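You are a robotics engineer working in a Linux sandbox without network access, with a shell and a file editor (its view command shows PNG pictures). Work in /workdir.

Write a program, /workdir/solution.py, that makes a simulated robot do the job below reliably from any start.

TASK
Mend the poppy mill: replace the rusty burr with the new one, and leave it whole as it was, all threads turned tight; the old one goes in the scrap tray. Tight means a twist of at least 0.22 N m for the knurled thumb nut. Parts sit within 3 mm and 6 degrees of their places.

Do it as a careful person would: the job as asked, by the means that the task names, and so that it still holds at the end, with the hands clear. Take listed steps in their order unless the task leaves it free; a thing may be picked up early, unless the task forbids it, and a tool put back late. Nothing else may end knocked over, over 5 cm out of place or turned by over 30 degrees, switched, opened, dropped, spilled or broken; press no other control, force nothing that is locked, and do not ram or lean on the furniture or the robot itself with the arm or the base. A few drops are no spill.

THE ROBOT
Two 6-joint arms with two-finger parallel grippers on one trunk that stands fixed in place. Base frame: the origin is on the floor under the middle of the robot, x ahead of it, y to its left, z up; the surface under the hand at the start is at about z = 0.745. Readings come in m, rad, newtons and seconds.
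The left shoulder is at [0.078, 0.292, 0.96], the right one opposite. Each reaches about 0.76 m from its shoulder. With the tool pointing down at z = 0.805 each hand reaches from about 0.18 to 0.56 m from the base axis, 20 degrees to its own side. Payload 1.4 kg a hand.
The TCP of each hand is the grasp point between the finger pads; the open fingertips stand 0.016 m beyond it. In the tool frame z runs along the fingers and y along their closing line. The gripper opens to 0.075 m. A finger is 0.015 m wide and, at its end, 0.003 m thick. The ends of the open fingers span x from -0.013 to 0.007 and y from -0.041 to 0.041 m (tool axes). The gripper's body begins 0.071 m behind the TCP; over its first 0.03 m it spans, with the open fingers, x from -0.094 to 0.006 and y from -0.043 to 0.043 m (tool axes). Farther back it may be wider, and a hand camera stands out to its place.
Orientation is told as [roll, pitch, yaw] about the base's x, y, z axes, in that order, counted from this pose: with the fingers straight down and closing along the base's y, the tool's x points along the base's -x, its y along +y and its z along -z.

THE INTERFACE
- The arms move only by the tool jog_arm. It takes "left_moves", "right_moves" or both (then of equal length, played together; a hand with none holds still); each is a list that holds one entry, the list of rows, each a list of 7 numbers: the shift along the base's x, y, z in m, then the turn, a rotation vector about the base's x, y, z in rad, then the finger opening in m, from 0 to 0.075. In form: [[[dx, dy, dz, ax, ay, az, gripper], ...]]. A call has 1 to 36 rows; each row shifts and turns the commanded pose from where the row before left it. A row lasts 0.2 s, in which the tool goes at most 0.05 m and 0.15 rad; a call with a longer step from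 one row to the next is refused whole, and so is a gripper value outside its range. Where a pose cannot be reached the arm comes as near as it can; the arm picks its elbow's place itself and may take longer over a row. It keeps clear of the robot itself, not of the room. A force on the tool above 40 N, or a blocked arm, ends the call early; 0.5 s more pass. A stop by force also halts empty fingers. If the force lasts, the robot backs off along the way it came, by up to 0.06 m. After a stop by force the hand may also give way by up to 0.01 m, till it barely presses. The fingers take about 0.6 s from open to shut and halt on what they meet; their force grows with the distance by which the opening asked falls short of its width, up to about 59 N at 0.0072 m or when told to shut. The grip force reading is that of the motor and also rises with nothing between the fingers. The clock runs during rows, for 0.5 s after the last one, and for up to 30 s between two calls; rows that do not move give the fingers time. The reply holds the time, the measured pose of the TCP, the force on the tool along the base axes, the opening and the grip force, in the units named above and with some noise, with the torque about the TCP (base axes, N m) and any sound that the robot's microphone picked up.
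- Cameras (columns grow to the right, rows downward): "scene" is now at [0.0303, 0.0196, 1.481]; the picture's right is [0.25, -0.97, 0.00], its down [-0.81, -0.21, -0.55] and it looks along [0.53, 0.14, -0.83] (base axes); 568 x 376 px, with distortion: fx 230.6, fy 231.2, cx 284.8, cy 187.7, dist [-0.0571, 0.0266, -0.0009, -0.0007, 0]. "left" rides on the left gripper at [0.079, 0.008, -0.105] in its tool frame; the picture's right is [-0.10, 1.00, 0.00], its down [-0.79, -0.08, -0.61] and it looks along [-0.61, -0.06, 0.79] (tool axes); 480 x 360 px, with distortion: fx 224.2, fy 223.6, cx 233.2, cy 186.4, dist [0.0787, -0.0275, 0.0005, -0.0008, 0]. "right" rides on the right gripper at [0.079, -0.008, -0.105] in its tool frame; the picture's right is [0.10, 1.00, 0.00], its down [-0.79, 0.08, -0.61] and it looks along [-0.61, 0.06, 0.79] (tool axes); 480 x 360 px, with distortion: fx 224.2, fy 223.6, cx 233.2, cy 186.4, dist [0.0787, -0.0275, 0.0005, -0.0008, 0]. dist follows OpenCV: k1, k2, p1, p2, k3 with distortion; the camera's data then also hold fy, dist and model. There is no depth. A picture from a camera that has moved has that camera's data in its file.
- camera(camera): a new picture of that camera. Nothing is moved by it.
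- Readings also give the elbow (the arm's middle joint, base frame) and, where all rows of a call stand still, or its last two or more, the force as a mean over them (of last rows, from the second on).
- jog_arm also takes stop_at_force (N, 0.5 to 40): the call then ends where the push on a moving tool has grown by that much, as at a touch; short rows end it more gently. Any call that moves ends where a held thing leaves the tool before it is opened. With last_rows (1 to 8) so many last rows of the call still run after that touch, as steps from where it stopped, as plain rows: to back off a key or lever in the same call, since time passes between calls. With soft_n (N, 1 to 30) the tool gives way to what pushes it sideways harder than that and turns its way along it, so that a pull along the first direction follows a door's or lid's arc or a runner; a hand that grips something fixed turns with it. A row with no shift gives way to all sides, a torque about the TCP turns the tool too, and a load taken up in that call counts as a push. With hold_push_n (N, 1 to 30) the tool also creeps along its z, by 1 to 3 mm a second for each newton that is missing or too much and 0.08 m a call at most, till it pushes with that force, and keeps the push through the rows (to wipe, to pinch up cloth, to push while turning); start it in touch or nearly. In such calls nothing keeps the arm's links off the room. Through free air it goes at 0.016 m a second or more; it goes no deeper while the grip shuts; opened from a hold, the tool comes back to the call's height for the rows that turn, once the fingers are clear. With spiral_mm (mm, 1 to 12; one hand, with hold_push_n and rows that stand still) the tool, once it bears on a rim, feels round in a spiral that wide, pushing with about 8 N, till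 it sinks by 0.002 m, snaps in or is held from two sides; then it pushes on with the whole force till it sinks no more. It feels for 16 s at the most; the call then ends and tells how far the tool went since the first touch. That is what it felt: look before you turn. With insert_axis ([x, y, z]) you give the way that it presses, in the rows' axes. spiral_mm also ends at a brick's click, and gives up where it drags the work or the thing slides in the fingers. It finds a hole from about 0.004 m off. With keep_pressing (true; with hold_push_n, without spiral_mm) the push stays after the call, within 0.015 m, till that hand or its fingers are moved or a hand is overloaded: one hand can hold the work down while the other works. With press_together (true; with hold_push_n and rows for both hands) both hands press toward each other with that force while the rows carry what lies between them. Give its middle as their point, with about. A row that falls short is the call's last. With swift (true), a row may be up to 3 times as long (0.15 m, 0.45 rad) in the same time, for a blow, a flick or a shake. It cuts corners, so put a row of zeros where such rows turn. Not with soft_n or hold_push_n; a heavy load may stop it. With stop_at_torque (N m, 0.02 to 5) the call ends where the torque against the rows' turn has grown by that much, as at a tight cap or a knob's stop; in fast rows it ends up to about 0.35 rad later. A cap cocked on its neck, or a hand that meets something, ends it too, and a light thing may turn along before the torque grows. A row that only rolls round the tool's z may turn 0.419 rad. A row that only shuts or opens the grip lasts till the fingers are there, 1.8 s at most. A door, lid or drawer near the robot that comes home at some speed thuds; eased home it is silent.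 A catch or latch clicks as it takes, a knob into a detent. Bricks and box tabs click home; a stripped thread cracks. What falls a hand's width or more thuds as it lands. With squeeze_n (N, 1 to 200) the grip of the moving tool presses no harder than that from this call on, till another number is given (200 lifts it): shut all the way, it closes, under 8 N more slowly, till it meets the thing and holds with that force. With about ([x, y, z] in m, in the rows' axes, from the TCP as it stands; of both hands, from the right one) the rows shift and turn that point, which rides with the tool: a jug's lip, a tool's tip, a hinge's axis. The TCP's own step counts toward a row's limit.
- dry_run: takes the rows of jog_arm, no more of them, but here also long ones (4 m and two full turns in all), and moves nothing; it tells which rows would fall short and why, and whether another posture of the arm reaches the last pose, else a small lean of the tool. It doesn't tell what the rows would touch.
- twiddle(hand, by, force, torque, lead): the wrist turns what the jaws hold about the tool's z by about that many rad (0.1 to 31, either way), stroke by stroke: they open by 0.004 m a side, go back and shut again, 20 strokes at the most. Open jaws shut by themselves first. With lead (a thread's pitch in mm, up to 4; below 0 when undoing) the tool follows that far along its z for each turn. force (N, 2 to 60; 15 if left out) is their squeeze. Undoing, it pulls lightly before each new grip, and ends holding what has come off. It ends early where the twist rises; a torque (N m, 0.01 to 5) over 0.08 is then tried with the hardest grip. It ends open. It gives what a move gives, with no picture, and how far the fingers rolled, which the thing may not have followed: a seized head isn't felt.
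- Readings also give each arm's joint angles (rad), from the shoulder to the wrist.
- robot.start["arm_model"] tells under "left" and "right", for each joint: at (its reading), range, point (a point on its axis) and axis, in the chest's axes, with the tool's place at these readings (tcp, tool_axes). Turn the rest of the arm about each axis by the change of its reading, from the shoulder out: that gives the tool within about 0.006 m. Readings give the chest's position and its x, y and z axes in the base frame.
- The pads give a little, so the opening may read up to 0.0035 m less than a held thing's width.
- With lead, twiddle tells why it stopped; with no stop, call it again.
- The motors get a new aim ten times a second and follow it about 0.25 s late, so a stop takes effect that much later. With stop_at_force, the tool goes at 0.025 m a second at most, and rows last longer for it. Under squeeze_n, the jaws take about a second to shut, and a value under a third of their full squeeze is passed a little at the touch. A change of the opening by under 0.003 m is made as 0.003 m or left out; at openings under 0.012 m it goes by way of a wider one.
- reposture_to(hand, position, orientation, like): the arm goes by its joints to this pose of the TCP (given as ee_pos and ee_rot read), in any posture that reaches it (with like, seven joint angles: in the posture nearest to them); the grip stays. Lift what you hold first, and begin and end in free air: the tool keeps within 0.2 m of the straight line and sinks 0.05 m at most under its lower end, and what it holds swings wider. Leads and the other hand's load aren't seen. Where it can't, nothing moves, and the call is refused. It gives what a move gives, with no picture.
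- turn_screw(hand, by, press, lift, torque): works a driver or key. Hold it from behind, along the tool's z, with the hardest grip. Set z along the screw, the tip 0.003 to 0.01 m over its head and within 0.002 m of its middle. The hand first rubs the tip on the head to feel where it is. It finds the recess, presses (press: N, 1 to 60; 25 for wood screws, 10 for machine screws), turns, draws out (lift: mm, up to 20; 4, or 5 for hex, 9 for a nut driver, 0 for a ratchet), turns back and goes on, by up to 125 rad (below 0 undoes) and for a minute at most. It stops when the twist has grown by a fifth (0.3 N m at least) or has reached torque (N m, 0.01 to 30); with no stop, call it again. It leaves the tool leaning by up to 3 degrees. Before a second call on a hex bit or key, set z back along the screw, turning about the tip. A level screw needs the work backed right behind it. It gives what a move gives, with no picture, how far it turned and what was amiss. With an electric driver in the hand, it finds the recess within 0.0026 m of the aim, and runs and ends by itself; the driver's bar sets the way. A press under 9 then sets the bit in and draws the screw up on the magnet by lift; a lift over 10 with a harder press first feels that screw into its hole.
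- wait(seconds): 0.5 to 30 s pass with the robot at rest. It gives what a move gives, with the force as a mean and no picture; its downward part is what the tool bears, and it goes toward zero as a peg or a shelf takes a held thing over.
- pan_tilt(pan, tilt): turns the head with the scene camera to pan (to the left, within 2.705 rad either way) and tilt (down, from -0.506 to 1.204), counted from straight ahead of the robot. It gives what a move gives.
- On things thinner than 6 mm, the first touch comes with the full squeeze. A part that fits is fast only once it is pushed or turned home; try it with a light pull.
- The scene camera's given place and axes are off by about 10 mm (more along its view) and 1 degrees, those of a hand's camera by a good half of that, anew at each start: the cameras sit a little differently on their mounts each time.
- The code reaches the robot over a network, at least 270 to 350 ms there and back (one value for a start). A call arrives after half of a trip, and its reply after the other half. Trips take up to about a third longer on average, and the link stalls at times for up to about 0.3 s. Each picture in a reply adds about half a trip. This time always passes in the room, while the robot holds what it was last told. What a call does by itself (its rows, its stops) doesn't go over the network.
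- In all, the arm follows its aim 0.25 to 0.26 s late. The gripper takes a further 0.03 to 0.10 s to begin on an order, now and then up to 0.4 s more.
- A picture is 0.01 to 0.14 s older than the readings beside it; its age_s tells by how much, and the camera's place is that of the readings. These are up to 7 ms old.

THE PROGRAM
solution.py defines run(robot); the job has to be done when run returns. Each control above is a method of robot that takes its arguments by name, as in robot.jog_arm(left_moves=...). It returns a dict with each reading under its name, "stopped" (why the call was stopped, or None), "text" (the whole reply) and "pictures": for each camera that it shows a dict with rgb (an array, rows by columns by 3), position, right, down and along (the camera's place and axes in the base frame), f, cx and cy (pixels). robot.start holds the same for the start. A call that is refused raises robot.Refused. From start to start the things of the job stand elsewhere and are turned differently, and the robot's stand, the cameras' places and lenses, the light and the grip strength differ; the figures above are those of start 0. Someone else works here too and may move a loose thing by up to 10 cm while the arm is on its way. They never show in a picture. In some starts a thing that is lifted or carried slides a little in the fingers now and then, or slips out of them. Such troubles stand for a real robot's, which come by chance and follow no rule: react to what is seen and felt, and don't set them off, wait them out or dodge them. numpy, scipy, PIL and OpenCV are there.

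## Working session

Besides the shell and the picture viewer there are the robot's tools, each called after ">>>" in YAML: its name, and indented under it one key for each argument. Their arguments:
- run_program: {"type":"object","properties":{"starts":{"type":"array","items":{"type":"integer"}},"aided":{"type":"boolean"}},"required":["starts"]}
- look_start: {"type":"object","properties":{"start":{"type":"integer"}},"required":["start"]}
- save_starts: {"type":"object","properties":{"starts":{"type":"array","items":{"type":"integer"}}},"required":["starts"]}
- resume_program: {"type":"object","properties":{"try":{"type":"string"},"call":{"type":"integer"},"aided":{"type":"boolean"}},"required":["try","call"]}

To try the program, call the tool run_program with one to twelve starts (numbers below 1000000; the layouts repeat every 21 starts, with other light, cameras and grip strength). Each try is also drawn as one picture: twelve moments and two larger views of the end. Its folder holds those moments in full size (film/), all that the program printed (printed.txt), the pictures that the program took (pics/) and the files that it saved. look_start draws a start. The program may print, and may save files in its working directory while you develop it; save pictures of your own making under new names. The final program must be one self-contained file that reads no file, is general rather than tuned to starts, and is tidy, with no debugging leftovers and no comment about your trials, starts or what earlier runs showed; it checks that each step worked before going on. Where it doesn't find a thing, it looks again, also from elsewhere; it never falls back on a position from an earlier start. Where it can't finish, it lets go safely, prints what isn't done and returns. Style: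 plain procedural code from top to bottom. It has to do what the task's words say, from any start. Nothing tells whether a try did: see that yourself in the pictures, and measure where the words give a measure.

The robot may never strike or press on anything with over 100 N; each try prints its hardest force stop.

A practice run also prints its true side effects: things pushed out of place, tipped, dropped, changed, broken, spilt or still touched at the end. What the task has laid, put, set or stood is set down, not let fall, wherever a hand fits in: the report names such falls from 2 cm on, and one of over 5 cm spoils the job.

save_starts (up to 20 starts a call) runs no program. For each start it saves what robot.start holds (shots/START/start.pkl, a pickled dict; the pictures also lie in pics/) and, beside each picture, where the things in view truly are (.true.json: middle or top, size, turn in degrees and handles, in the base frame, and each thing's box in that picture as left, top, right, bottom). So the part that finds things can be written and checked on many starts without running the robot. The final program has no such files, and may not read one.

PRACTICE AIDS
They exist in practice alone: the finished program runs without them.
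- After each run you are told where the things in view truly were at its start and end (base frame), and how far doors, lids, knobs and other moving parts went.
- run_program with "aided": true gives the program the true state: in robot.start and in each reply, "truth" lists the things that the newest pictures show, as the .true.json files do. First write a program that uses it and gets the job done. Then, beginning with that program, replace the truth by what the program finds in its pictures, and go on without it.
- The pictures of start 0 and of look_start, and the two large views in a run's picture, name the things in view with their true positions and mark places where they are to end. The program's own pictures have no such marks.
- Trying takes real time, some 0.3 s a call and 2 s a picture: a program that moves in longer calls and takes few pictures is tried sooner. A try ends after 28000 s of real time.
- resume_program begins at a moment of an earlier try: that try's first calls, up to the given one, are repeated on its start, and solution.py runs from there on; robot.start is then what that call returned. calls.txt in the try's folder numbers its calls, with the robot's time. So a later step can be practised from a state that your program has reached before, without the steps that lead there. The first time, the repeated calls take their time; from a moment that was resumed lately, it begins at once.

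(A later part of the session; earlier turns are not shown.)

```bash
cd /workdir; export OMP_NUM_THREADS=1; cat > /tmp/grab2.py <<'E'
import sys,pickle,copy,glob; sys.path.insert(0,'/workdir')
import dev,replay,numpy as np,hooks,contextlib,io
from types import SimpleNamespace as NS
out=[]
def grab(d):
    def patch(sol,r):
        sh=sol.sight_held; W=sol.world; pend=[]
        def s(arm,view):
            a=copy.deepcopy(NS(**{k:v for k,v in vars(arm).items() if k!='part'})); p=copy.deepcopy(NS(**{k:v for k,v in vars(arm.part).items() if k!='holder'}))
            pend[:]=[dict(run=d,n=r.n,view=NS(**{**vars(view),'rgb':view.rgb.astype(np.uint8),'logs':None}),arm=a,part=p)]
            return sh(arm,view)
        sol.sight_held=s; sight=sol.sight
        def g(arm,view,thing,reach=0.0):
            ok=sight(arm,view,thing,reach)
            if ok and thing is W.foot and pend and pend[0]['n']==r.n and arm.part and hooks.TRUE[arm.part.name] in r.seen:
                t=r.seen[hooks.TRUE[arm.part.name]]; m=r.truth['poppy mill foot']
                c=np.array(t['centre'])-np.r_[m['centre'][:2],.745]+W.foot.p
                o=pend.pop(); o['true']=arm.R.T@(c-arm.p); o['tilt']=t['tilt']; o['R']=arm.R; o['got']=arm.hold_p+arm.hold_R[:,2]*hooks.HALF[arm.part.name]/1000; o['share']=arm.hold_share
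                if sum(x['run']==d and x['part'].name==o['part'].name and abs(x['n']-r.n)<45 for x in out)<3: out.append(o)
            return ok
        sol.sight=g
    L=open(d+'/log.txt').read().split('\n')
    at=[int(l.split()[0]) for l in L if '=== step 8' in l]
    if at:
        with contextlib.redirect_stdout(io.StringIO()): replay.replay(d[5:],at[0],own=True,patch=patch,out='/tmp/replay%s.txt'%sys.argv[1])
for d in sorted(glob.glob('runs/%s_*'%sys.argv[1])): grab(d); print(d,len(out),flush=True)
pickle.dump(out,open('/tmp/held%s.pkl'%sys.argv[1],'wb'))
E
(python /tmp/grab2.py 037 > /tmp/g37.txt 2>&1 &) ; python /tmp/grab2.py 034 | tail -1; sleep 45; cat /tmp/g37.txt | tail -2
```

```text
runs/034_start7 129
runs/037_start3 159
runs/037_start30 171
```

```bash
cd /workdir && wc -l src/*.py && cat src/a_base.py
```

```text
  491 src/a_base.py
  397 src/b_vision.py
  131 src/c_plan.py
  741 src/d_steps.py
 1760 total
"""Mends the poppy mill.

The left hand takes the mill apart, parks the parts on the table and builds it up again with the
new burr. The right hand takes the rusty burr to the scrap tray.

The arms are soft and their readings are off, so every picture of the mill also corrects a model
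of the arm that took it. Heights are counted from the table top, and the place of a hand is its
grip point, just behind the finger tips.
"""
from types import SimpleNamespace

import cv2
import numpy as np
from numpy.linalg import inv, norm, solve
from scipy.spatial.transform import Rotation

MM = 0.001
DEG = np.pi / 180
UP = np.array([0.0, 0.0, 1.0])
TABLE = 0.745

# The arms. The joints give like springs, and friction keeps them short of their aim.
JOINTS = [0, 1, 3, 4, 5, 6]
SHOULDER, ELBOW = np.eye(6)[1:3]
STIFFNESS = np.array([80.0, 80.0, 80.0, 10.0, 10.0, 10.0])
FRICTION = np.array([0.008, 0.021, 0.019, 0.014, 0.011, 0.009])
LAG = np.array([0.0, 0.0, 0.0, 0.09, 0.09, 0.09])
LEAST_MOVE = np.array([0.0015, 0.003, 0.004, 0.003, 0.003, 0.003])
LOAD_SAG = np.array([0.0, 0.003, 0.003, 0.008, 0.008, 0.0])
ELBOW_RANGE = 0.6, 2.6
STAND_FRONT = 0.156
STAND_TOP = 0.135
SHOULDER_FRONT = 0.075

# Errors of an arm's readings: joint zeros, sag under the reach and under the hand's own weight,
# place of the base, seat of the hand, and a remainder that holds only near one posture.
USUAL_ERRORS = np.r_[np.zeros(6), 0, 0.07, 0, 0.08, 0.04, 0, 0, 0.05, 0.06, 0.03, 0, 0, np.zeros(15)]
ERROR_SPREAD = np.r_[[0.035] * 6, [0.04] * 12, 0.015, 0.015, 0.005, [0.001] * 3, [0.008] * 3,
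                     [0.0007] * 3, [0.004] * 3]
REMAINDER = slice(27, 33)

# The hand, in tool axes from the grip point. A finger's outline is given from its pad.
DOWN = np.diag([-1.0, 1.0, -1.0])
GRIP_POINT = np.array([0.0, 0.0, 10.0]) * MM
HAND_MASS = np.array([-40.0, 0.0, -120.0]) * MM
WIDE_OPEN = 0.075
FINGER = np.array([[-55.9, 2.4, -52.1], [-34.5, 1.0, -27.4], [-15.2, 0.1, -4.0], [-4.8, 0.0, 6.0], [6.0, 0.0, 6.0],
                   [6.0, 2.6, 6.0], [7.3, 6.5, -22.0], [7.8, 15.5, -45.0], [8.1, 20.6, -58.0]]) * MM
FINGER_ROOT = np.array([[9.0, 27.0, -70.0], [9.0, 27.0, -85.0], [-75.0, 3.0, -76.0]]) * MM
RAIL = np.array([[9.0, -70.0, -68.0], [9.0, 70.0, -68.0], [9.0, 70.0, -110.0], [9.0, -70.0, -110.0]]) * MM
BODY = np.r_[np.mgrid[-100:12:7j, -75:75:9j, -66:-65].reshape(3, -1).T,
             np.mgrid[54:104:3j, -28:28:3j, -140:-90:3j].reshape(3, -1).T] * MM

# The mill.
AXLE_TOP = 0.152
AXLE_RADIUS = 0.004
PIN = 0.006
PITCH = 0.00125
FREE_TURNS = 6.0
NUT_GRIP = 0.0105
TWIST = 0.40
TIPPED = 34 * DEG
BOARD_FLOOR = 0.006
TRAY_FLOOR = 0.004
RUST_ON_RED = np.float32([3, -2, 0])

world = SimpleNamespace()


class Trouble(Exception):
    """A step did not work."""


# ---------------------------------------------------------------- geometry

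def turn(vector):
    return cv2.Rodrigues(np.asarray(vector, float))[0]


def turn_of(R):
    return Rotation.from_matrix(R).as_rotvec()


def axes_of(vectors):
    u, _, v = np.linalg.svd(np.array(vectors, float).T)
    return u @ v


def wrap(angle, period=2 * np.pi):
    return (angle + period / 2) % period - period / 2


def attitude(yaw, lean):
    """Tool axes. With a positive lean the fingers point forward, away from the hand's camera."""
    return turn(yaw * UP) @ turn([0, -lean, 0]) @ DOWN


def yaw_of(R):
    return np.arctan2(-R[0, 1], R[1, 1])


def heading(yaw):
    return np.array([np.cos(yaw), np.sin(yaw), 0.0])


def circle(count, power=2):
    """Points round a unit circle, or with a high power round a square with blunt corners."""
    angles = np.arange(count) * 2 * np.pi / count
    points = np.c_[np.cos(angles), np.sin(angles), np.zeros(count)]
    return points / norm(points, power, axis=1)[:, None]


def subdivide(corners, count):
    """Evenly spread points on each stretch between corners, and the way the line runs at each."""
    steps = np.diff(corners, axis=0)
    shares = (np.arange(count)[:, None] + 0.5) / count
    return (corners[:-1, None] + shares * steps[:, None]).reshape(-1, 3), np.repeat(steps, count, axis=0)


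def both_fingers(points, opening):
    points = points + [0, opening / 2, 0]
    return np.r_[points, points * [1, -1, 1]]


# ---------------------------------------------------------------- the things of the job

def make_thing(name, bands, hue, seat=0, grip=0, width=0, bore=None, marks=None, extras=(), power=2, weight=0):
    """Sizes in mm, weight in N. A band is a cone (low radius, low z, high radius, high z) and an extra is one
    that stands out along the thing's x. The bore is a radius and the z of its mouth. The hue weighs log
    colours to tell the table from the thing."""
    return SimpleNamespace(name=name, bands=np.array(bands) * MM, hue=np.array(hue, np.float32), seat=seat * MM,
                           grip=grip * MM, width=width * MM, bore=bore and np.array(bore) * MM, marks=marks, power=power,
                           extras=[(np.array([x, 0, 0]) * MM, np.array(band) * MM) for x, band in extras],
                           weight=weight, p=None, R=np.eye(3), doubt=0.0, place="table", holder=None)


def rings(centres, radius, z):
    """Small level circles along a thing's x, as points and tangents."""
    unit = circle(12)
    points = np.concatenate([unit * radius + [x, 0, z] for x in centres]) * MM
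    return points, np.tile(np.cross(UP, unit), (len(centres), 1))


def crank_marks():
    sides = [subdivide(np.array([[18.0, y, 45.0], [56.0, y, 45.0]]) * MM, 10) for y in (-7.0, 7.0)]
    return tuple(np.concatenate(column) for column in zip(*sides, rings([70], 11.5, 78), rings([70], 12, 58)))


def make_things():
    crank = [(x, (9, 40, 9, 46)) for x in (22, 34, 46, 58)] + [(70, (13, 44, 13, 80))]
    burr = dict(bands=[(27, 0, 27, 12)], seat=42, grip=11.5, width=54, bore=(4.5, 12), marks=rings([-16, 16], 2.7, 12),
                weight=2.6)
    world.foot = make_thing("mill", [(67.3, 7.2, 67.9, 29.2)], (3, -3, 0),
                            marks=rings([-16, 16], 2, 49))
    world.old = make_thing("rusty burr", hue=(-3, 4, 0), **burr)
    world.new = make_thing("new burr", hue=(0, 0, -3), **burr)
    world.runner = make_thing("runner", [(27, 0, 27, 14)], (3, 0, -1.5), 54, 14, 54, (4.5, 14), rings([-16, 16], 2, 20),
                              weight=3.0)
    world.hopper = make_thing("hopper", [(24, 0, 24, 8), (24, 8, 29.1, 36.3), (15.5, 36.3, 15.5, 48)], (1, -3, 4),
                              68, 25, 57, (4.4, 46.4), crank_marks(), extras=crank, weight=5.0)
    world.collar = make_thing("collar", [(12, 0, 12, 12)], (0, 0, -4), 116, 12, 24, (5, 12), weight=0.3)
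    world.nut = make_thing("nut", [(17.8, 4, 17.8, 14)], (0, -2, 3), 128, 12, 35, (4, 14), weight=0.8)
    world.cap = make_thing("cap", [(8.8, 0, 8.4, 15.5)], (2, 0, 0), 143, 12.5, 18)
    world.tray = make_thing("scrap tray", [(55.5, 4, 55, 21.5)], (-2, 2, 0), power=12)
    world.stack = [world.old, world.runner, world.hopper, world.collar, world.nut, world.cap]
    world.things = [world.foot, world.tray, world.new] + world.stack
    for part in world.stack:
        part.place = "mill"
    world.crank_yaw = None
    world.board = None
    world.cap_fast = True


def mill_shape():
    """The foot with the parts that are on it and what shows of the axle, as one thing."""
    bands = list(world.foot.bands) + [np.array([18, 29.2, 18, 42]) * MM]
    extras = []
    for part in world.stack:
        lift = np.array([0, part.p[2], 0, part.p[2]])
        bands += list(part.bands + lift)
        extras += [(part.R @ middle, band + lift) for middle, band in part.extras if world.crank_yaw is not None]
    if bands[-1][3] < AXLE_TOP:
        bands.append([AXLE_RADIUS, bands[-1][3], AXLE_RADIUS, AXLE_TOP - 0.4 * MM])
    return SimpleNamespace(bands=np.array(bands), extras=extras, p=world.foot.p, R=np.eye(3), bore=None, power=2)


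def move_mill(p):
    world.foot.p = np.array([p[0], p[1], 0.0])
    for part in world.stack:
        part.p = world.foot.p + (part.seat if part.p is None else part.p[2]) * UP


def loose_seat(part):
    """The height at which a part rests when it is only laid on the mill."""
    return part.seat + FREE_TURNS * PITCH * (part is world.nut)


def in_tray(thing):
    return thing is world.old and np.abs((thing.p - world.tray.p) @ world.tray.R)[:2].max() < 0.027


def cones(thing):
    """The middle of each cone of a thing in its own axes, with the cone's band."""
    return [(np.zeros(3), band) for band in thing.bands] + thing.extras


def cone_points(middle, band, power=2):
    unit = circle(24, power)
    return middle + np.r_[unit * band[0] + band[1] * UP, unit * band[2] + band[3] * UP]


# ---------------------------------------------------------------- model of an arm

def make_arm(start, name, side):
    model = start["arm_model"][name]
    origin = np.array(start["chest position"]) - TABLE * UP
    axis = np.array(model["axis"])[JOINTS]
    low, high = np.array(model["range"])[JOINTS].T
    low[2], high[2] = ELBOW_RANGE
    return SimpleNamespace(name=name, side=side, at=np.array(model["at"])[JOINTS], low=low, high=high,
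                           point=np.array(model["point"])[JOINTS] + origin, axis=axis / norm(axis, axis=1)[:, None],
                           tcp=np.array(model["tcp"]) + origin, tool=axes_of(model["tool_axes"]),
                           errors=USUAL_ERRORS.copy(), doubt=np.diag(ERROR_SPREAD ** 2),
                           friction=FRICTION.copy(), bias=np.zeros(6), opening=WIDE_OPEN,
                           part=None, load=0.0, checked_at=None)


def forward(arm, q):
    """Pose and Jacobian of the TCP as the robot reckons them."""
    R, shift, axes, points = np.eye(3), np.zeros(3), [], []
    for axis, point, angle in zip(arm.axis, arm.point, q - arm.at):
        axes.append(R @ axis)
        points.append(R @ point + shift)
        R = R @ turn(axis * angle)
        shift = points[-1] - R @ point
    p = R @ arm.tcp + shift
    return p, R @ arm.tool, np.c_[np.cross(axes, p - np.array(points)), axes].T


def sag_loads(arm, q):
    _, R, J = forward(arm, q)
    return -J[2], J[3:].T @ np.cross(UP, R @ HAND_MASS)


def true_pose(arm, q):
    """Pose and Jacobian of the grip point, with the arm's known errors taken out."""
    errors = arm.errors
    reach, wrist = sag_loads(arm, q)
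    p, R, J = forward(arm, q + errors[0:6] + (errors[6:12] + LOAD_SAG * arm.load) * reach + errors[12:18] * wrist)
    lever = R @ (GRIP_POINT + errors[21:24])
    J[:3] += np.cross(J[3:].T, lever).T
    return p + lever + errors[18:21] + errors[27:30], turn(errors[30:33]) @ R @ turn(errors[24:27]), J


def error_slopes(arm):
    """How the hand's shift and turn depend on each of the arm's errors."""
    _, R, J = true_pose(arm, arm.q)
    reach, wrist = sag_loads(arm, arm.q)
    return np.c_[J, J * reach, J * wrist, np.eye(6, 3), np.kron(np.eye(2), R), np.eye(6)]


def bearing(arm, p):
    return np.arctan2(p[1] - arm.point[0, 1], p[0] - arm.point[0, 0])


def joints_for(arm, p, R, q=None):
    """Joint readings that truly give a pose, and the angle by which they stay within their ranges."""
    if q is None:
        out = bearing(arm, p)
        q = np.array([-arm.side * out, 0.6, 1.6, 1.0, 1.57, arm.side * wrap(yaw_of(R) - out)])
    for _ in range(20):
        p_now, R_now, J = true_pose(arm, q)
        miss = np.r_[p - p_now, turn_of(R @ R_now.T)]
        if np.abs(miss).max() < 5e-5:
            return q, min((q - arm.low).min(), (arm.high - q).min())
        step = solve(J.T @ J + 1e-5 * np.eye(6), J.T @ miss)
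        q = q + step * min(1.0, 0.4 / np.abs(step).max())
    return q, -1.0


def set_joints(arm, q):
    arm.q = q
    arm.p, arm.R, _ = true_pose(arm, q)
    if arm.part:
        arm.part.p, arm.part.R = arm.p + arm.R @ arm.hold_p, arm.R @ arm.hold_R


def read(reply):
    """Take over the readings. The tool's pose is read more finely than the joints, so both count."""
    weights = np.repeat([10.0, 1.0], 3)
    for arm in (world.left, world.right):
        q = np.array(reply[arm.name + "_joint angles"])[JOINTS]
        p, R, J = forward(arm, q)
        R_read = Rotation.from_euler("xyz", reply[arm.name + "_ee_rot"]).as_matrix() @ DOWN
        miss = np.r_[reply[arm.name + "_ee_pos"] - TABLE * UP - p, turn_of(R_read @ R.T)] * weights
        J = J * weights[:, None]
        set_joints(arm, q + solve(J.T @ J + np.eye(6), J.T @ miss))
        arm.width = reply[arm.name + "_width"]
    heard = str(reply.get("heard"))
    world.cap_fast = "snap" in heard or (world.cap_fast and "pop" not in heard)


# ---------------------------------------------------------------- motion

def send(arm, commands, **options):
    """Play joint commands, one a row."""
    commands = np.clip(commands, arm.low - 0.15 * ELBOW + 0.01, arm.high + 0.05 * ELBOW - 0.01)
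    p, R, _ = forward(arm, arm.command)
    rows = []
    for q in commands:
        p_next, R_next, _ = forward(arm, q)
        step = np.r_[p_next - p, turn_of(R_next @ R.T)].round(7)
        count = int(max(norm(step[:3]) / 0.049, norm(step[3:]) / 0.148) / (3 if options.get("swift") else 1)) + 1
        rows += [(step / count).tolist() + [float(arm.opening)]] * count
        p, R = p_next, R_next
    arm.command = commands[-1]
    for begin in range(0, len(rows), 36):
        reply = world.robot.jog_arm(**{arm.name + "_moves": [rows[begin:begin + 36]]}, **options)
        read(reply)
        stopped = reply["stopped"] or "out of reach" in reply["text"]
        if stopped:
            read(world.robot.wait(seconds=1.0))
            arm.command = arm.q
            break
    if arm.part and arm.width < arm.part.width - 0.006:
        part, arm.part, arm.load = arm.part, None, 0.0
        part.place = "lost"
        raise Trouble(f"the {part.name} slipped out of the fingers")
    if stopped:
        raise Trouble(f"the {arm.name} arm was stopped")


def aim_for(arm, q, push=0.0):
    """The aim that holds the arm in a posture while it bears its load and pushes down with a force."""
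    weight = arm.part.weight if arm.part else 0.0
    return q + arm.bias + (weight - push) * forward(arm, q)[2][2] / STIFFNESS


def drive(arm, path, push=0.0, free=True, **options):
    """Follow a joint path, each joint led by its friction, and end by pushing down with a force.
    Moves through free air also teach how much lead each joint needs. Gives the way each joint last went."""
    start = anchor = arm.q
    padded = np.vstack([start, path, path[-1]])
    way, commands = np.zeros(6), []
    for behind, q, ahead in zip(padded, path, padded[2:]):
        moved = np.abs(q - anchor) > LEAST_MOVE
        way, anchor = np.where(moved, np.sign(q - anchor), way), np.where(moved, q, anchor)
        commands.append(aim_for(arm, q) + arm.friction * way + LAG * (ahead - behind) / 0.4)
    commands.append(aim_for(arm, path[-1], push) + arm.friction * way)
    arm.load = arm.part.weight if arm.part and push <= 0 else 0.0
    send(arm, commands, **options)
    if free and not push:
        short = np.clip(path[-1] - arm.q, -0.01, 0.01) * (np.abs(arm.q - start) > 0.02)
        arm.bias = arm.bias + 0.3 * short
        arm.friction = np.clip(arm.friction + 0.2 * short * way, 0.5 * FRICTION, 2 * FRICTION)
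    return way


def creep(arm, change, last_way):
    """Move joints by small amounts. One that goes on the way it last went needs no new lead."""
    way = np.sign(change)
    fresh = aim_for(arm, arm.q) + change + 0.7 * arm.friction * way
    send(arm, [np.where(way * last_way > 0, arm.command + 0.9 * change, fresh)])
    return way


def rock(arm, push):
    """Work a held part along the axle: rock the wrist while pushing."""
    angles = np.arange(12) * np.pi / 4
    sway = np.c_[np.zeros((12, 3)), np.cos(angles), np.sin(angles), np.sin(1.5 * angles)]
    send(arm, aim_for(arm, arm.q, push) + sway * (arm.friction + 0.025))


def settle(arm):
    """After a stop the robot's aim is only roughly known. Shaken ever less, the joints come to rest on it."""
    sway = np.repeat(np.r_[np.linspace(2.5, 0.7, 8) * (-1) ** np.arange(8), 0], 2)
    send(arm, arm.command + sway[:, None] * FRICTION)
    arm.command, arm.bias = arm.q, np.zeros(6)


def press(arm, push):
    """Push down, with the arm eased each time to where the held part leads it, till it sinks no more."""
    for _ in range(6):
        height = arm.p[2]
        drive(arm, [arm.q], push=push)
        if arm.p[2] > height - MM:
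            return


def pace(arm, path, step, swing=0.25):
    """Spread a joint path over rows of at most that step and swing, with a soft start and end."""
    poses = [forward(arm, q) for q in path]
    lengths = np.cumsum([0] + [max(norm(b[0] - a[0]) / step, norm(turn_of(b[1] @ a[1].T)) / swing, 1e-9)
                               for a, b in zip(poses, poses[1:])])
    count = int(1.5 * lengths[-1]) + 1
    times = np.arange(1, count + 1) / count
    reached = (times - np.sin(2 * np.pi * times) / (4 * np.pi)) * lengths[-1]
    return [np.array([np.interp(length, lengths, column) for column in np.transpose(path)]) for length in reached]


def line(arm, p, R):
    """Joint path that takes the hand straight to a pose."""
    swing = turn_of(R @ arm.R.T)
    count = int(max(norm(p - arm.p) / 0.02, norm(swing) / 0.1)) + 1
    path = [arm.q]
    for share in np.arange(1, count + 1) / count:
        q, room = joints_for(arm, arm.p + share * (p - arm.p), turn(share * swing) @ arm.R, path[-1])
        if room < -0.05:
            raise Trouble(f"the {arm.name} hand cannot reach")
        path.append(q)
    return path


def column(arm, q, top):
    """Joint path straight up from a posture to a height, or as far as the arm reaches."""
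    p, R, _ = true_pose(arm, q)
    path = [q]
    while p[2] < top - MM:
        p = p + min(0.008, top - p[2]) * UP
        q, room = joints_for(arm, p, R, q)
        if room < 0.015:
            break
        path.append(q)
    return path


def go(arm, p, R, step=0.04, **options):
    return drive(arm, pace(arm, line(arm, p, R), step, 0.13), **options)


def travel(arm, p, R):
    """Go up, across above everything on the table, and down to a pose. An empty hand opens wide."""
    arm.opening = 0.0 if arm.part else WIDE_OPEN
    goal, room = joints_for(arm, p, R)
    if room < 0:
        raise Trouble(f"the {arm.name} hand cannot reach")
    top = AXLE_TOP + 0.028 + (arm.part.grip if arm.part else 0.012)
    rise, sink = column(arm, arm.q, top), column(arm, goal, top)[::-1]
    legs = [leg for leg in (rise, np.linspace(rise[-1], sink[0], 12), sink) if len(leg) > 1]
    drive(arm, [q for leg in legs for q in pace(arm, leg, 0.06)], swift=True)


def nudge(arm, p, tolerance, leeway=1.2 * MM):
    """Close in on a point with the wrist while friction holds the other joints. The shoulder helps
    where the height is off by more than the leeway."""
    way, R = np.zeros(6), arm.R
    for _ in range(6):
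        miss = p - arm.p
        level = abs(miss[2]) < leeway
        if (level and norm(miss[:2]) < tolerance) or norm(turn_of(arm.R @ R.T)) > 2.5 * DEG:
            return
        J = true_pose(arm, arm.q)[2][:3]
        change = np.zeros(6)
        if level:
            change[3:5] = solve(J[:2, 3:5], miss[:2])
        else:
            change[[1, 3, 4]] = solve(J[:, [1, 3, 4]], miss)
        way = creep(arm, change * (np.abs(change) * norm(J, axis=0) > 0.6 * tolerance), way)


def dip(arm, depth, push=0.0):
    """Lower or raise the hand by the shoulder alone, which keeps it closest to its spot."""
    change = -depth / true_pose(arm, arm.q)[2][2, 1] * SHOULDER
    drive(arm, pace(arm, [arm.q, arm.q + change], 0.004), push=push, free=False)


def go_exactly(arm, p, R, tolerance, step=0.04):
    way = go(arm, p, R, step)
    for _ in range(3):
        if norm(p - arm.p) < 0.004 and norm(turn_of(R @ arm.R.T)) < 0.02:
            break
        change = joints_for(arm, p, R, arm.q)[0] - arm.q
        way = creep(arm, change * (np.abs(change) > LEAST_MOVE), way)
    nudge(arm, p, tolerance)


def reach_down(arm, p, R, overshoot):
    """Line the hand up a little above a point, with the finger tips clear of the table, and sink to it.
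    A hand that sinks past it by more than the overshoot is raised again."""
    arc = true_pose(arm, joints_for(arm, p, R, arm.q)[0])[2][:3, 1]
    go_exactly(arm, p + 0.005 * arc / arc[2], R, 1.5 * MM, step=0.02)
    way = np.zeros(6)
    for _ in range(6):
        if not -overshoot < arm.p[2] - p[2] < MM:
            way = creep(arm, (p[2] - arm.p[2]) / arc[2] * SHOULDER, way)


def set_fingers(arm, opening):
    """Work the fingers, with the arm relaxed where it stands."""
    arm.opening = min(opening, WIDE_OPEN)
    send(arm, [arm.q + arm.bias])
```

```bash
cd /workdir && cat src/b_vision.py
```

```text
# ---------------------------------------------------------------- pictures

def make_view(picture):
    rgb = picture["rgb"].astype(np.float32)
    return SimpleNamespace(rgb=rgb, logs=np.log(rgb + 12), mask=np.zeros(rgb.shape[:2], np.uint8),
                           focus=np.array([picture["f"], picture.get("fy", picture["f"])]),
                           centre=np.array([picture["cx"], picture["cy"]]), dist=picture.get("dist", np.zeros(5)),
                           p=picture["position"] - TABLE * UP,
                           R=axes_of([picture["right"], picture["down"], picture["along"]]))


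def pixels(view, points):
    local = (points - view.p) @ view.R
    x, y = np.moveaxis(local[..., :2] / np.maximum(local[..., 2:], MM), -1, 0)
    k1, k2, p1, p2, k3 = view.dist
    r2 = np.minimum(x * x + y * y, 2.2)
    scale = 1 + r2 * (k1 + r2 * (k2 + r2 * k3))
    bent = np.stack([x * scale + 2 * p1 * x * y + p2 * (r2 + 2 * x * x),
                     y * scale + p1 * (r2 + 2 * y * y) + 2 * p2 * x * y], -1)
    return bent * view.focus + view.centre


def sample(image, uv):
    flat = uv.reshape(len(uv), -1, 2).astype(np.float32)
    values = cv2.remap(image, flat, None, cv2.INTER_LINEAR, borderMode=cv2.BORDER_REPLICATE)
    return values.reshape(uv.shape[:-1] + image.shape[2:])


def covered_by(mask, uv):
    """The mask's value at these pixels; all outside the picture counts as fully covered."""
    u, v = np.moveaxis(np.round(uv).astype(int), -1, 0)
    height, width = mask.shape
    inside = (u > 2) & (v > 2) & (u < width - 3) & (v < height - 3)
    return np.where(inside, mask[v * inside, u * inside], 255)


def paint(mask, view, points, value=255, convex=True):
    if ((points - view.p) @ view.R[:, 2]).min() > 0.002:
        corners = np.round(np.clip(pixels(view, points), -3000, 3000)).astype(np.int32)
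        corners = cv2.convexHull(corners) if convex else corners
        cv2.fillPoly(mask, [corners], value)
        cv2.polylines(mask, [corners], True, value, 5)


def altered(original, **changes):
    return SimpleNamespace(**{**vars(original), **changes})


def masked(view, things):
    """The view with these things blanked out."""
    result = altered(view, mask=view.mask.copy())
    for thing in things:
        for middle, band in cones(thing):
            paint(result.mask, view, thing.p + cone_points(middle, band, thing.power) @ thing.R.T)
    return result


def only(view, thing):
    """The view with all known things but one blanked out."""
    return masked(view, [mill_shape() if other is world.foot else other for other in world.things
                         if other is not thing and other.place in ("table", "hand")
                         and not (other is world.tray and in_tray(thing))])


def look_from_head():
    return make_view(world.robot.camera(camera="scene")["pictures"]["scene"])


def place_view(arm, view):
    view.p, view.R = arm.p + arm.R @ arm.camera_p, arm.R @ arm.camera_R


def look(arm):
    """A picture of the hand's camera with the hand blanked out. The wrist may have crept on since
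    the last reading; the camera's stated axes tell by how much."""
    view = make_view(world.robot.camera(camera=arm.name)["pictures"][arm.name])
    _, R, J = forward(arm, arm.q)
    set_joints(arm, arm.q + np.r_[0, 0, 0, solve(J[3:, 3:], turn_of(view.R @ arm.stated_camera_R.T @ R.T))])
    place_view(arm, view)
    finger = subdivide(np.r_[FINGER, FINGER_ROOT, FINGER[:1]], 8)[0]
    for shape in np.split(both_fingers(finger, arm.width), 2) + [subdivide(np.r_[RAIL, RAIL[:1]], 12)[0]]:
        paint(view.mask, view, arm.p + shape @ arm.R.T, convex=False)
    return view


# ---------------------------------------------------------------- fitting outlines

def trace(view, points, tangents, outward, pivot):
    """Edge points in a picture: pixel, outward normal, and how the pixel moves with a shift of the
    points and a turn about the pivot."""
    uv = pixels(view, points)
    moves = np.stack([pixels(view, points + 1e-5 * axis) - uv for axis in np.eye(3)], -1) / 1e-5
    along = np.einsum("nij,nj->ni", moves, tangents)
    normal = along[:, ::-1] * [1, -1] / (norm(along, axis=1)[:, None] + 1e-12)
    normal *= np.where(np.einsum("ni,nij,nj->n", normal, moves, outward) < 0, -1, 1)[:, None]
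    return SimpleNamespace(points=points, uv=uv, normal=normal, tint=np.zeros((len(uv), 3)),
                           slope=np.concatenate([moves, np.cross((points - pivot)[:, None], moves)], -1))


def select(edges, chosen):
    return SimpleNamespace(**{name: values[chosen] for name, values in vars(edges).items()})


def outline(view, thing, change=np.zeros(6)):
    """The edges of a thing that show in a view, after a change of its pose (shift and turn).
    Each has the number of its band; those within the thing's silhouette are flagged as inner."""
    p, R = thing.p + change[:3], turn(change[3:]) @ thing.R
    eye = (view.p - p) @ R
    cover, pieces = np.zeros_like(view.mask), []
    for level, (r0, z0, r1, z1) in enumerate(thing.bands):
        unit = circle(int(np.clip(r1 / (0.55 * MM), 36, 96)), thing.power)
        low, high, tangent = unit * r0 + z0 * UP, unit * r1 + z1 * UP, np.roll(unit, -1, 0) - np.roll(unit, 1, 0)
        paint(cover, view, p + np.r_[low, high] @ R.T, level)
        facing = (np.cross(tangent, high - low) * (eye - low)).sum(1)
        near = facing > 0
        walls = np.flatnonzero(near != np.roll(near, 1))
        walls -= np.abs(facing[walls - 1]) < np.abs(facing[walls])
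        if level == 0 or r0 > thing.bands[level - 1, 2] + MM or z0 > thing.bands[level - 1, 3] + MM:
            pieces.append((low[near], tangent[near], level, False))
        pieces.append((high[~near], tangent[~near], level, False))
        pieces += [(*subdivide(np.array([low[i], high[i]]), int((z1 - z0) / (3 * MM))), level, False) for i in walls]
        if thing.bore is not None and not (thing.bands[level + 1:, 0] > r1 - MM).any():
            pieces.append((high[near], tangent[near], level, True))
    for middle, band in thing.extras:
        paint(cover, view, p + cone_points(middle, band) @ R.T, int(np.searchsorted(thing.bands[:, 3], band[1])))
    if thing.bore is not None:
        pieces.append((circle(12) * thing.bore[0] + thing.bore[1] * UP, np.cross(UP, circle(12)), level, True))
    points, tangents = (np.concatenate([piece[i] for piece in pieces]) for i in (0, 1))
    edges = trace(view, p + points @ R.T, tangents @ R.T, points * [1, 1, 0] @ R.T, p)
    edges.level, edges.inner = (np.concatenate([[piece[i]] * len(piece[0]) for piece in pieces]) for i in (2, 3))
    edges.inner = edges.inner > 0
    edges.shown = covered_by(np.maximum(cover, view.mask), edges.uv) <= edges.level
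    return edges


def edge_strength(steps, tint):
    """A step in colour counts along the edge's tint, or by its size where the edge has none."""
    return np.where(tint.any(-1), np.maximum((steps * tint).sum(-1), 0), norm(steps, axis=-1))


def find_edges(view, edges, window):
    """How far along its normal the best edge lies from each point, and how strong that edge is."""
    offsets = np.arange(-window - 1.5, window + 1.6, 0.5)
    beside = np.array([-1.0, 0.0, 1.0])[:, None] * (edges.normal[:, ::-1] * [-1, 1])[:, None, None]
    across = offsets[:, None, None] * edges.normal[:, None, None]
    profile = sample(view.rgb, edges.uv[:, None, None] + across + beside).mean(2)
    strength, offsets = edge_strength(profile[:, 4:] - profile[:, :-4], edges.tint[:, None]), offsets[3:-3]
    before, here, after = strength[:, :-2], strength[:, 1:-1], strength[:, 2:]
    score = ((here >= before) & (here > after)) * here * np.exp(-0.5 * (offsets / window) ** 2)
    best = np.arange(len(score)), score.argmax(1)
    bend = np.minimum(before[best] - 2 * here[best] + after[best], -1e-6)
    return offsets[best[1]] + 0.25 * (before[best] - after[best]) / bend, here[best] * (score[best] > 0)


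def refine(view, edges_at, doubt, change, windows):
    """Draw edges onto those of the picture. Gives the change of pose, the doubt left in it, and
    the share of the edges that the picture bears out."""
    doubt_left, share = doubt, 0.0
    for window in windows:
        edges = edges_at(change)
        if len(edges.uv) < 8:
            return change, doubt, 0.0
        offset, strength = find_edges(view, edges, window)
        slope = np.einsum("ni,nij->nj", edges.normal, edges.slope)
        found = strength > np.where(edges.tint.any(1), 8, 14)
        offset = np.where(found, offset, 0) + slope @ change
        for _ in range(4):
            miss = offset - slope @ change
            weights = found / (1 + (4 * miss / window) ** 2) / 0.5 ** 2
            doubt_left = inv(inv(doubt) + slope.T @ (weights[:, None] * slope))
            change = doubt_left @ slope.T @ (weights * offset)
        share = np.mean(found & (np.abs(offset - slope @ change) < 1))
    return change, doubt_left, share


def scatter(view, edges, doubt):
    """The change of pose, among many within the doubt, that puts most points on edges."""
    random = np.random.default_rng(0)
    root, best = np.linalg.cholesky(doubt), np.zeros(6)
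    for spread, gap in ((1.3, 2.0), (0.5, 1.5), (0.2, 1.0)) if len(edges.uv) else ():
        trials = best + spread * np.r_[np.zeros((1, 6)), random.normal(size=(700, 6))]
        uv = edges.uv + np.einsum("nij,tj->tni", edges.slope, trials @ root.T)
        steps = sample(view.rgb, uv + gap * edges.normal) - sample(view.rgb, uv - gap * edges.normal)
        score = np.tanh(edge_strength(steps, edges.tint) / 60).mean(1) - 0.003 * (trials ** 2).sum(1)
        best = trials[score.argmax()]
    return root @ best


def fit(view, thing, doubt):
    """Fit a thing whose pose is nearly known. Gives the share of edges seen, with place and axes."""
    def edges_at(change):
        edges = outline(view, thing, change)
        return select(edges, edges.shown)

    change, _, share = refine(view, edges_at, doubt, scatter(view, edges_at(np.zeros(6)), doubt), (3, 2, 2))
    return share, thing.p + change[:3], turn(change[3:]) @ thing.R


def sweep(view, thing, reach):
    """Slide a thing's silhouette over the table, within a reach in x and y.
    Gives the best score, which is at most 1, with its place and axes."""
    pixel = norm(thing.p - view.p) / view.focus[0]
    gap = max(1.5, 0.14 * thing.bands[:, 2].max() / pixel)
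    xs, ys = (np.linspace(-r, r, 2 * int(r / (0.7 * gap * pixel)) + 3) for r in np.ones(2) * reach)
    tone = cv2.GaussianBlur(view.logs @ thing.hue, (0, 0), gap / 3)
    best = -1.0, thing.p, thing.R
    for yaw in np.arange(0, 90, 90 if thing.power == 2 else 10) * DEG:
        edges = outline(view, thing, np.r_[0, 0, 0, yaw * UP])
        edges = select(edges, ~edges.inner & (edges.level < 2))
        for x in xs:
            shifts = np.c_[np.full(len(ys), x), ys, np.zeros(len(ys))]
            uv = pixels(view, edges.points + shifts[:, None])
            contrast = sample(tone, uv + gap * edges.normal) - sample(tone, uv - gap * edges.normal)
            shown = covered_by(view.mask, uv) == 0
            score = (np.tanh(np.maximum(contrast, -0.3)) * shown).sum(1) / np.maximum(shown.sum(1), 0.55 * len(edges.uv))
            if score.max() > best[0]:
                best = score.max(), thing.p + shifts[score.argmax()], turn(yaw * UP) @ thing.R
    return best


def measure_yaw(view, thing, span):
    """Turn a thing about its axis, by up to the span, to where its marks lie on edges.
    Gives how well they stand out there, or 0 if they do not."""
    points, tangents = thing.marks
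    angles = np.arange(-np.pi, np.pi, DEG)
    scores = []
    for angle in angles:
        R = thing.R @ turn(angle * UP)
        edges = trace(view, thing.p + points @ R.T, tangents @ R.T, points, thing.p)
        steps = sample(view.rgb, edges.uv + edges.normal) - sample(view.rgb, edges.uv - edges.normal)
        shown = covered_by(view.mask, edges.uv) == 0
        scores.append((np.tanh(norm(steps, axis=1) / 70) * shown).sum() / max(shown.sum(), 0.5 * len(shown)))
    scores = np.array(scores) - np.median(scores)
    best = np.where(np.abs(angles) <= span, scores, -1).argmax()
    if scores[best] < 0.12:
        return 0.0
    around = np.arange(-6, 7)
    weights = np.maximum(scores[(best + around) % len(scores)] - 0.6 * scores[best], 0)
    thing.R = thing.R @ turn((angles[best] + np.average(around, weights=weights) * DEG) * UP)
    return scores[best]


# ---------------------------------------------------------------- what the pictures tell

def calibrate_camera(arm):
    """Find how the hand's camera truly sits by the outline of the open fingers."""
    view = look(arm)
    view.p, view.R = arm.camera_p, arm.camera_R
    points, tangents = (values[3:] for values in subdivide(FINGER, 6))
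    points, tangents = both_fingers(points, arm.width), np.r_[tangents, tangents * [1, -1, 1]]

    def edges_at(change):
        moved = view.p + change[:3] + (points - view.p) @ turn(change[3:]).T
        edges = trace(view, moved, tangents, tangents, view.p)
        along = pixels(view, moved + 0.01 * tangents) - edges.uv
        edges.normal = along[:, ::-1] * [1, -1] * np.sign(points[:, 1:2]) / norm(along, axis=1)[:, None]
        edges.tint[:] = 0.58
        return edges

    edges = edges_at(np.zeros(6))
    tone = cv2.GaussianBlur(view.logs.mean(2), (0, 0), 2.0)
    shifts = np.mgrid[-16:17, -10:11, -18:19:2].reshape(3, -1).T * MM @ view.R.T
    uv = pixels(view, points + shifts[:, None])
    score = np.clip(sample(tone, uv + edges.normal) - sample(tone, uv - edges.normal), -0.05, 0.15).mean(1)
    doubt = np.diag(np.repeat([0.01, 0.008], 3) ** 2)
    change, _, share = refine(view, edges_at, doubt, np.r_[shifts[score.argmax()], 0, 0, 0], (5, 3, 2, 2))
    if share > 0.6:
        back = turn(-change[3:])
        arm.camera_p, arm.camera_R = arm.camera_p - back @ change[:3], back @ arm.camera_R
    return share > 0.6


def forget_remainder(arm):
    """What was learnt of the arm's errors near one posture fades as the arm leaves that posture."""
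    fade = np.ones(len(arm.errors))
    fade[REMAINDER] = 0.0 if arm.checked_at is None else np.exp(-norm(arm.q - arm.checked_at) / 0.6)
    arm.errors = arm.errors * fade
    arm.doubt = arm.doubt * np.outer(fade, fade) + np.diag((1 - fade ** 2) * (ERROR_SPREAD * (2.5 if arm.part else 1)) ** 2)
    set_joints(arm, arm.q)


def fit_upright(view, thing, shape, doubt, rough, rough_doubt):
    """Fit a thing from a rough start. The foot and the tray have strong edges within their outline,
    so where the fit is poor it is tried again from one that goes by their hue alone."""
    plain = thing in (world.foot, world.tray)

    def edges_at(change, levels=99):
        edges = outline(view, shape, change)
        edges.tint[edges.level == 0] = plain * thing.hue / norm(thing.hue)
        return select(edges, edges.shown & (edges.level < levels) & ((edges.level != 1) | (not plain)))

    def fit_from(start, doubt_left, *_):
        return refine(view, edges_at, doubt, start + scatter(view, edges_at(start), 2 * doubt_left), (3, 2, 2))

    fits, rim = [fit_from(rough, rough_doubt)], edges_at(rough, 1)
    if plain and len(rim.uv) and fits[0][2] < 0.9:
        tone = view.logs @ thing.hue
        tone = np.clip(tone - np.median(sample(tone, rim.uv + 12 * rim.normal)), -0.9, 0)
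        for image in (view.rgb, tone[..., None] * 30 * thing.hue):
            fits.append(fit_from(*refine(altered(view, rgb=image), lambda change: edges_at(change, 1), doubt, rough, (10, 5, 3))))
    return max(fits, key=lambda result: result[2])


def on_board(view, thing):
    """Whether a thing is seen against the blue of the spares board rather than against wood."""
    edges = outline(view, thing)
    edges = select(edges, edges.shown & ~edges.inner)
    return len(edges.uv) > 0 and np.percentile(sample(view.logs, edges.uv + 4 * edges.normal) @ [1, 0, -1], 30) < -0.03


def sight(arm, view, thing, reach=0.0):
    """Find a thing that stands on the table, where it was or within a reach of that. The fit
    corrects both the thing's place and the arm's errors. Tells whether the thing was seen."""
    forget_remainder(arm)
    place_view(arm, view)
    clear = only(view, thing)
    slopes = -error_slopes(arm)
    slopes[:3] += np.cross(slopes[3:].T, thing.p - arm.p).T
    arm_doubt = slopes @ arm.doubt @ slopes.T
    span = reach + 3 * np.sqrt(arm_doubt[0, 0] + arm_doubt[1, 1] + thing.doubt ** 2) + 0.004
    score, p, R = sweep(clear, altered(thing, hue=RUST_ON_RED) if in_tray(thing) else thing, span)
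    if score < (0.35 if norm(p - thing.p) < 0.012 else 0.55):
        return False
    if thing is world.new and on_board(clear, altered(thing, p=p)) != (thing.p[2] > 0):
        thing.p = np.r_[thing.p[:2], BOARD_FLOOR - thing.p[2]]
        _, p, R = sweep(clear, thing, span + 0.01)

    across = np.c_[np.linalg.svd([p - view.p])[2][1:], np.zeros((2, 3))]
    offset, blur = across[:, :3] @ (p - thing.p), (0.1 * thing.bands[0, 0] + 0.7 * MM) ** 2 * np.eye(2)
    own = np.diag(np.square([thing.doubt, thing.doubt, 0.1 * thing.doubt, 0, 0, 5 * DEG * (thing.power > 2)]) + 1e-10)
    if reach and offset @ solve(across @ (arm_doubt + own) @ across.T + blur, offset) > 16:
        own[0, 0] = own[1, 1] = reach ** 2
    doubt = arm_doubt + own
    gain = doubt @ across.T @ inv(across @ doubt @ across.T + blur)
    shape = mill_shape() if thing is world.foot else altered(thing, R=R)
    change, doubt_left, share = fit_upright(clear, thing, shape, doubt, gain @ offset, doubt - gain @ across @ doubt)
    if share < 0.55 or change @ solve(doubt, change) > 60:
        return False

    gain = arm.doubt @ slopes.T @ inv(doubt)
    arm.errors = arm.errors + gain @ change
    arm.doubt = arm.doubt - gain @ (doubt - doubt_left) @ gain.T
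    arm.checked_at = arm.q
    set_joints(arm, arm.q)
    place_view(arm, view)
    moved = own @ solve(doubt, change)
    thing.p, thing.R, thing.doubt = thing.p + moved[:3] * [1, 1, 0], turn(moved[5] * UP) @ R, min(thing.doubt, 3 * MM)
    move_mill(world.foot.p)
    return True


def sight_tipped(view, reach):
    """Whether the hopper is seen tipped over onto its crank, within a reach of where it was."""
    hopper, clear = world.hopper, only(view, world.hopper)
    doubt = np.diag(np.square([5 * MM, 5 * MM, MM, DEG, DEG, 8 * DEG]))
    score, p, _ = sweep(clear, hopper, reach)
    if score < 0.45:
        return False
    fits = []
    for yaw in np.arange(0, 360, 20) * DEG:
        tipped = altered(hopper, p=p + hopper.bands[0, 0] * np.sin(TIPPED) * UP, R=turn(yaw * UP) @ turn([0, TIPPED, 0]))
        fits.append(fit(clear, altered(tipped, p=sweep(clear, tipped, 0.025)[1]), doubt))
    share, place, R = max(fits, key=lambda result: result[0])
    if share < max(0.62, fit(clear, altered(hopper, p=p, extras=[]), doubt)[0]):
        return False
    hopper.p, hopper.R, hopper.doubt = np.r_[place[:2], tipped.p[2]], R, 5 * MM
    return True


def sight_held(arm, view):
    """Measure how the held part sits between the fingers, unless it still shows where it was.
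    A new tilt is taken only if it explains the picture much better. The crank's weight can swing
    the hopper far round. Tells whether the part was seen."""
    part = arm.part
    closing, axis = arm.R[:, 1], part.R[:, 2]
    axes = np.kron(np.eye(2), np.c_[np.cross(closing, axis), closing, axis])
    roll = 1.5 if part.extras else 0.1

    def fit_within(shift, tilt, swing=0.0):
        spread = np.array([shift * MM, min(shift, 0.6 + roll / 2) * MM, shift * MM / 2, min(tilt, roll) * DEG, tilt * DEG, 0.1 * DEG])
        R = part.R @ turn([0, swing * DEG, 0])
        swung = altered(part, p=part.p + part.bands[:2, 3].max() * (axis - R[:, 2]), R=R)
        return fit(view, swung, axes @ np.diag(spread ** 2) @ axes.T)

    if arm.hold_share and fit_within(0.02, 0.02)[0] > arm.hold_share - 0.15:
        return True
    share, p, R = fit_within(2.5, roll)
    if share < max(0.72 if part.extras else 0.55, arm.hold_share - 0.2):
        others = [fit_within(7.0, 6.0, swing) for swing in ((0, 15, 30, 45, 60) if part.extras else (0,))]
        share, p, R = max([(share, p, R)] + [other for other in others if other[0] > share + 0.15], key=lambda result: result[0])
    if share < max(0.55, arm.hold_share - 0.25):
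        return False
    arm.hold_p, arm.hold_R, arm.hold_share = arm.R.T @ (p - arm.p), arm.R.T @ R, share
    set_joints(arm, arm.q)
    return True
```

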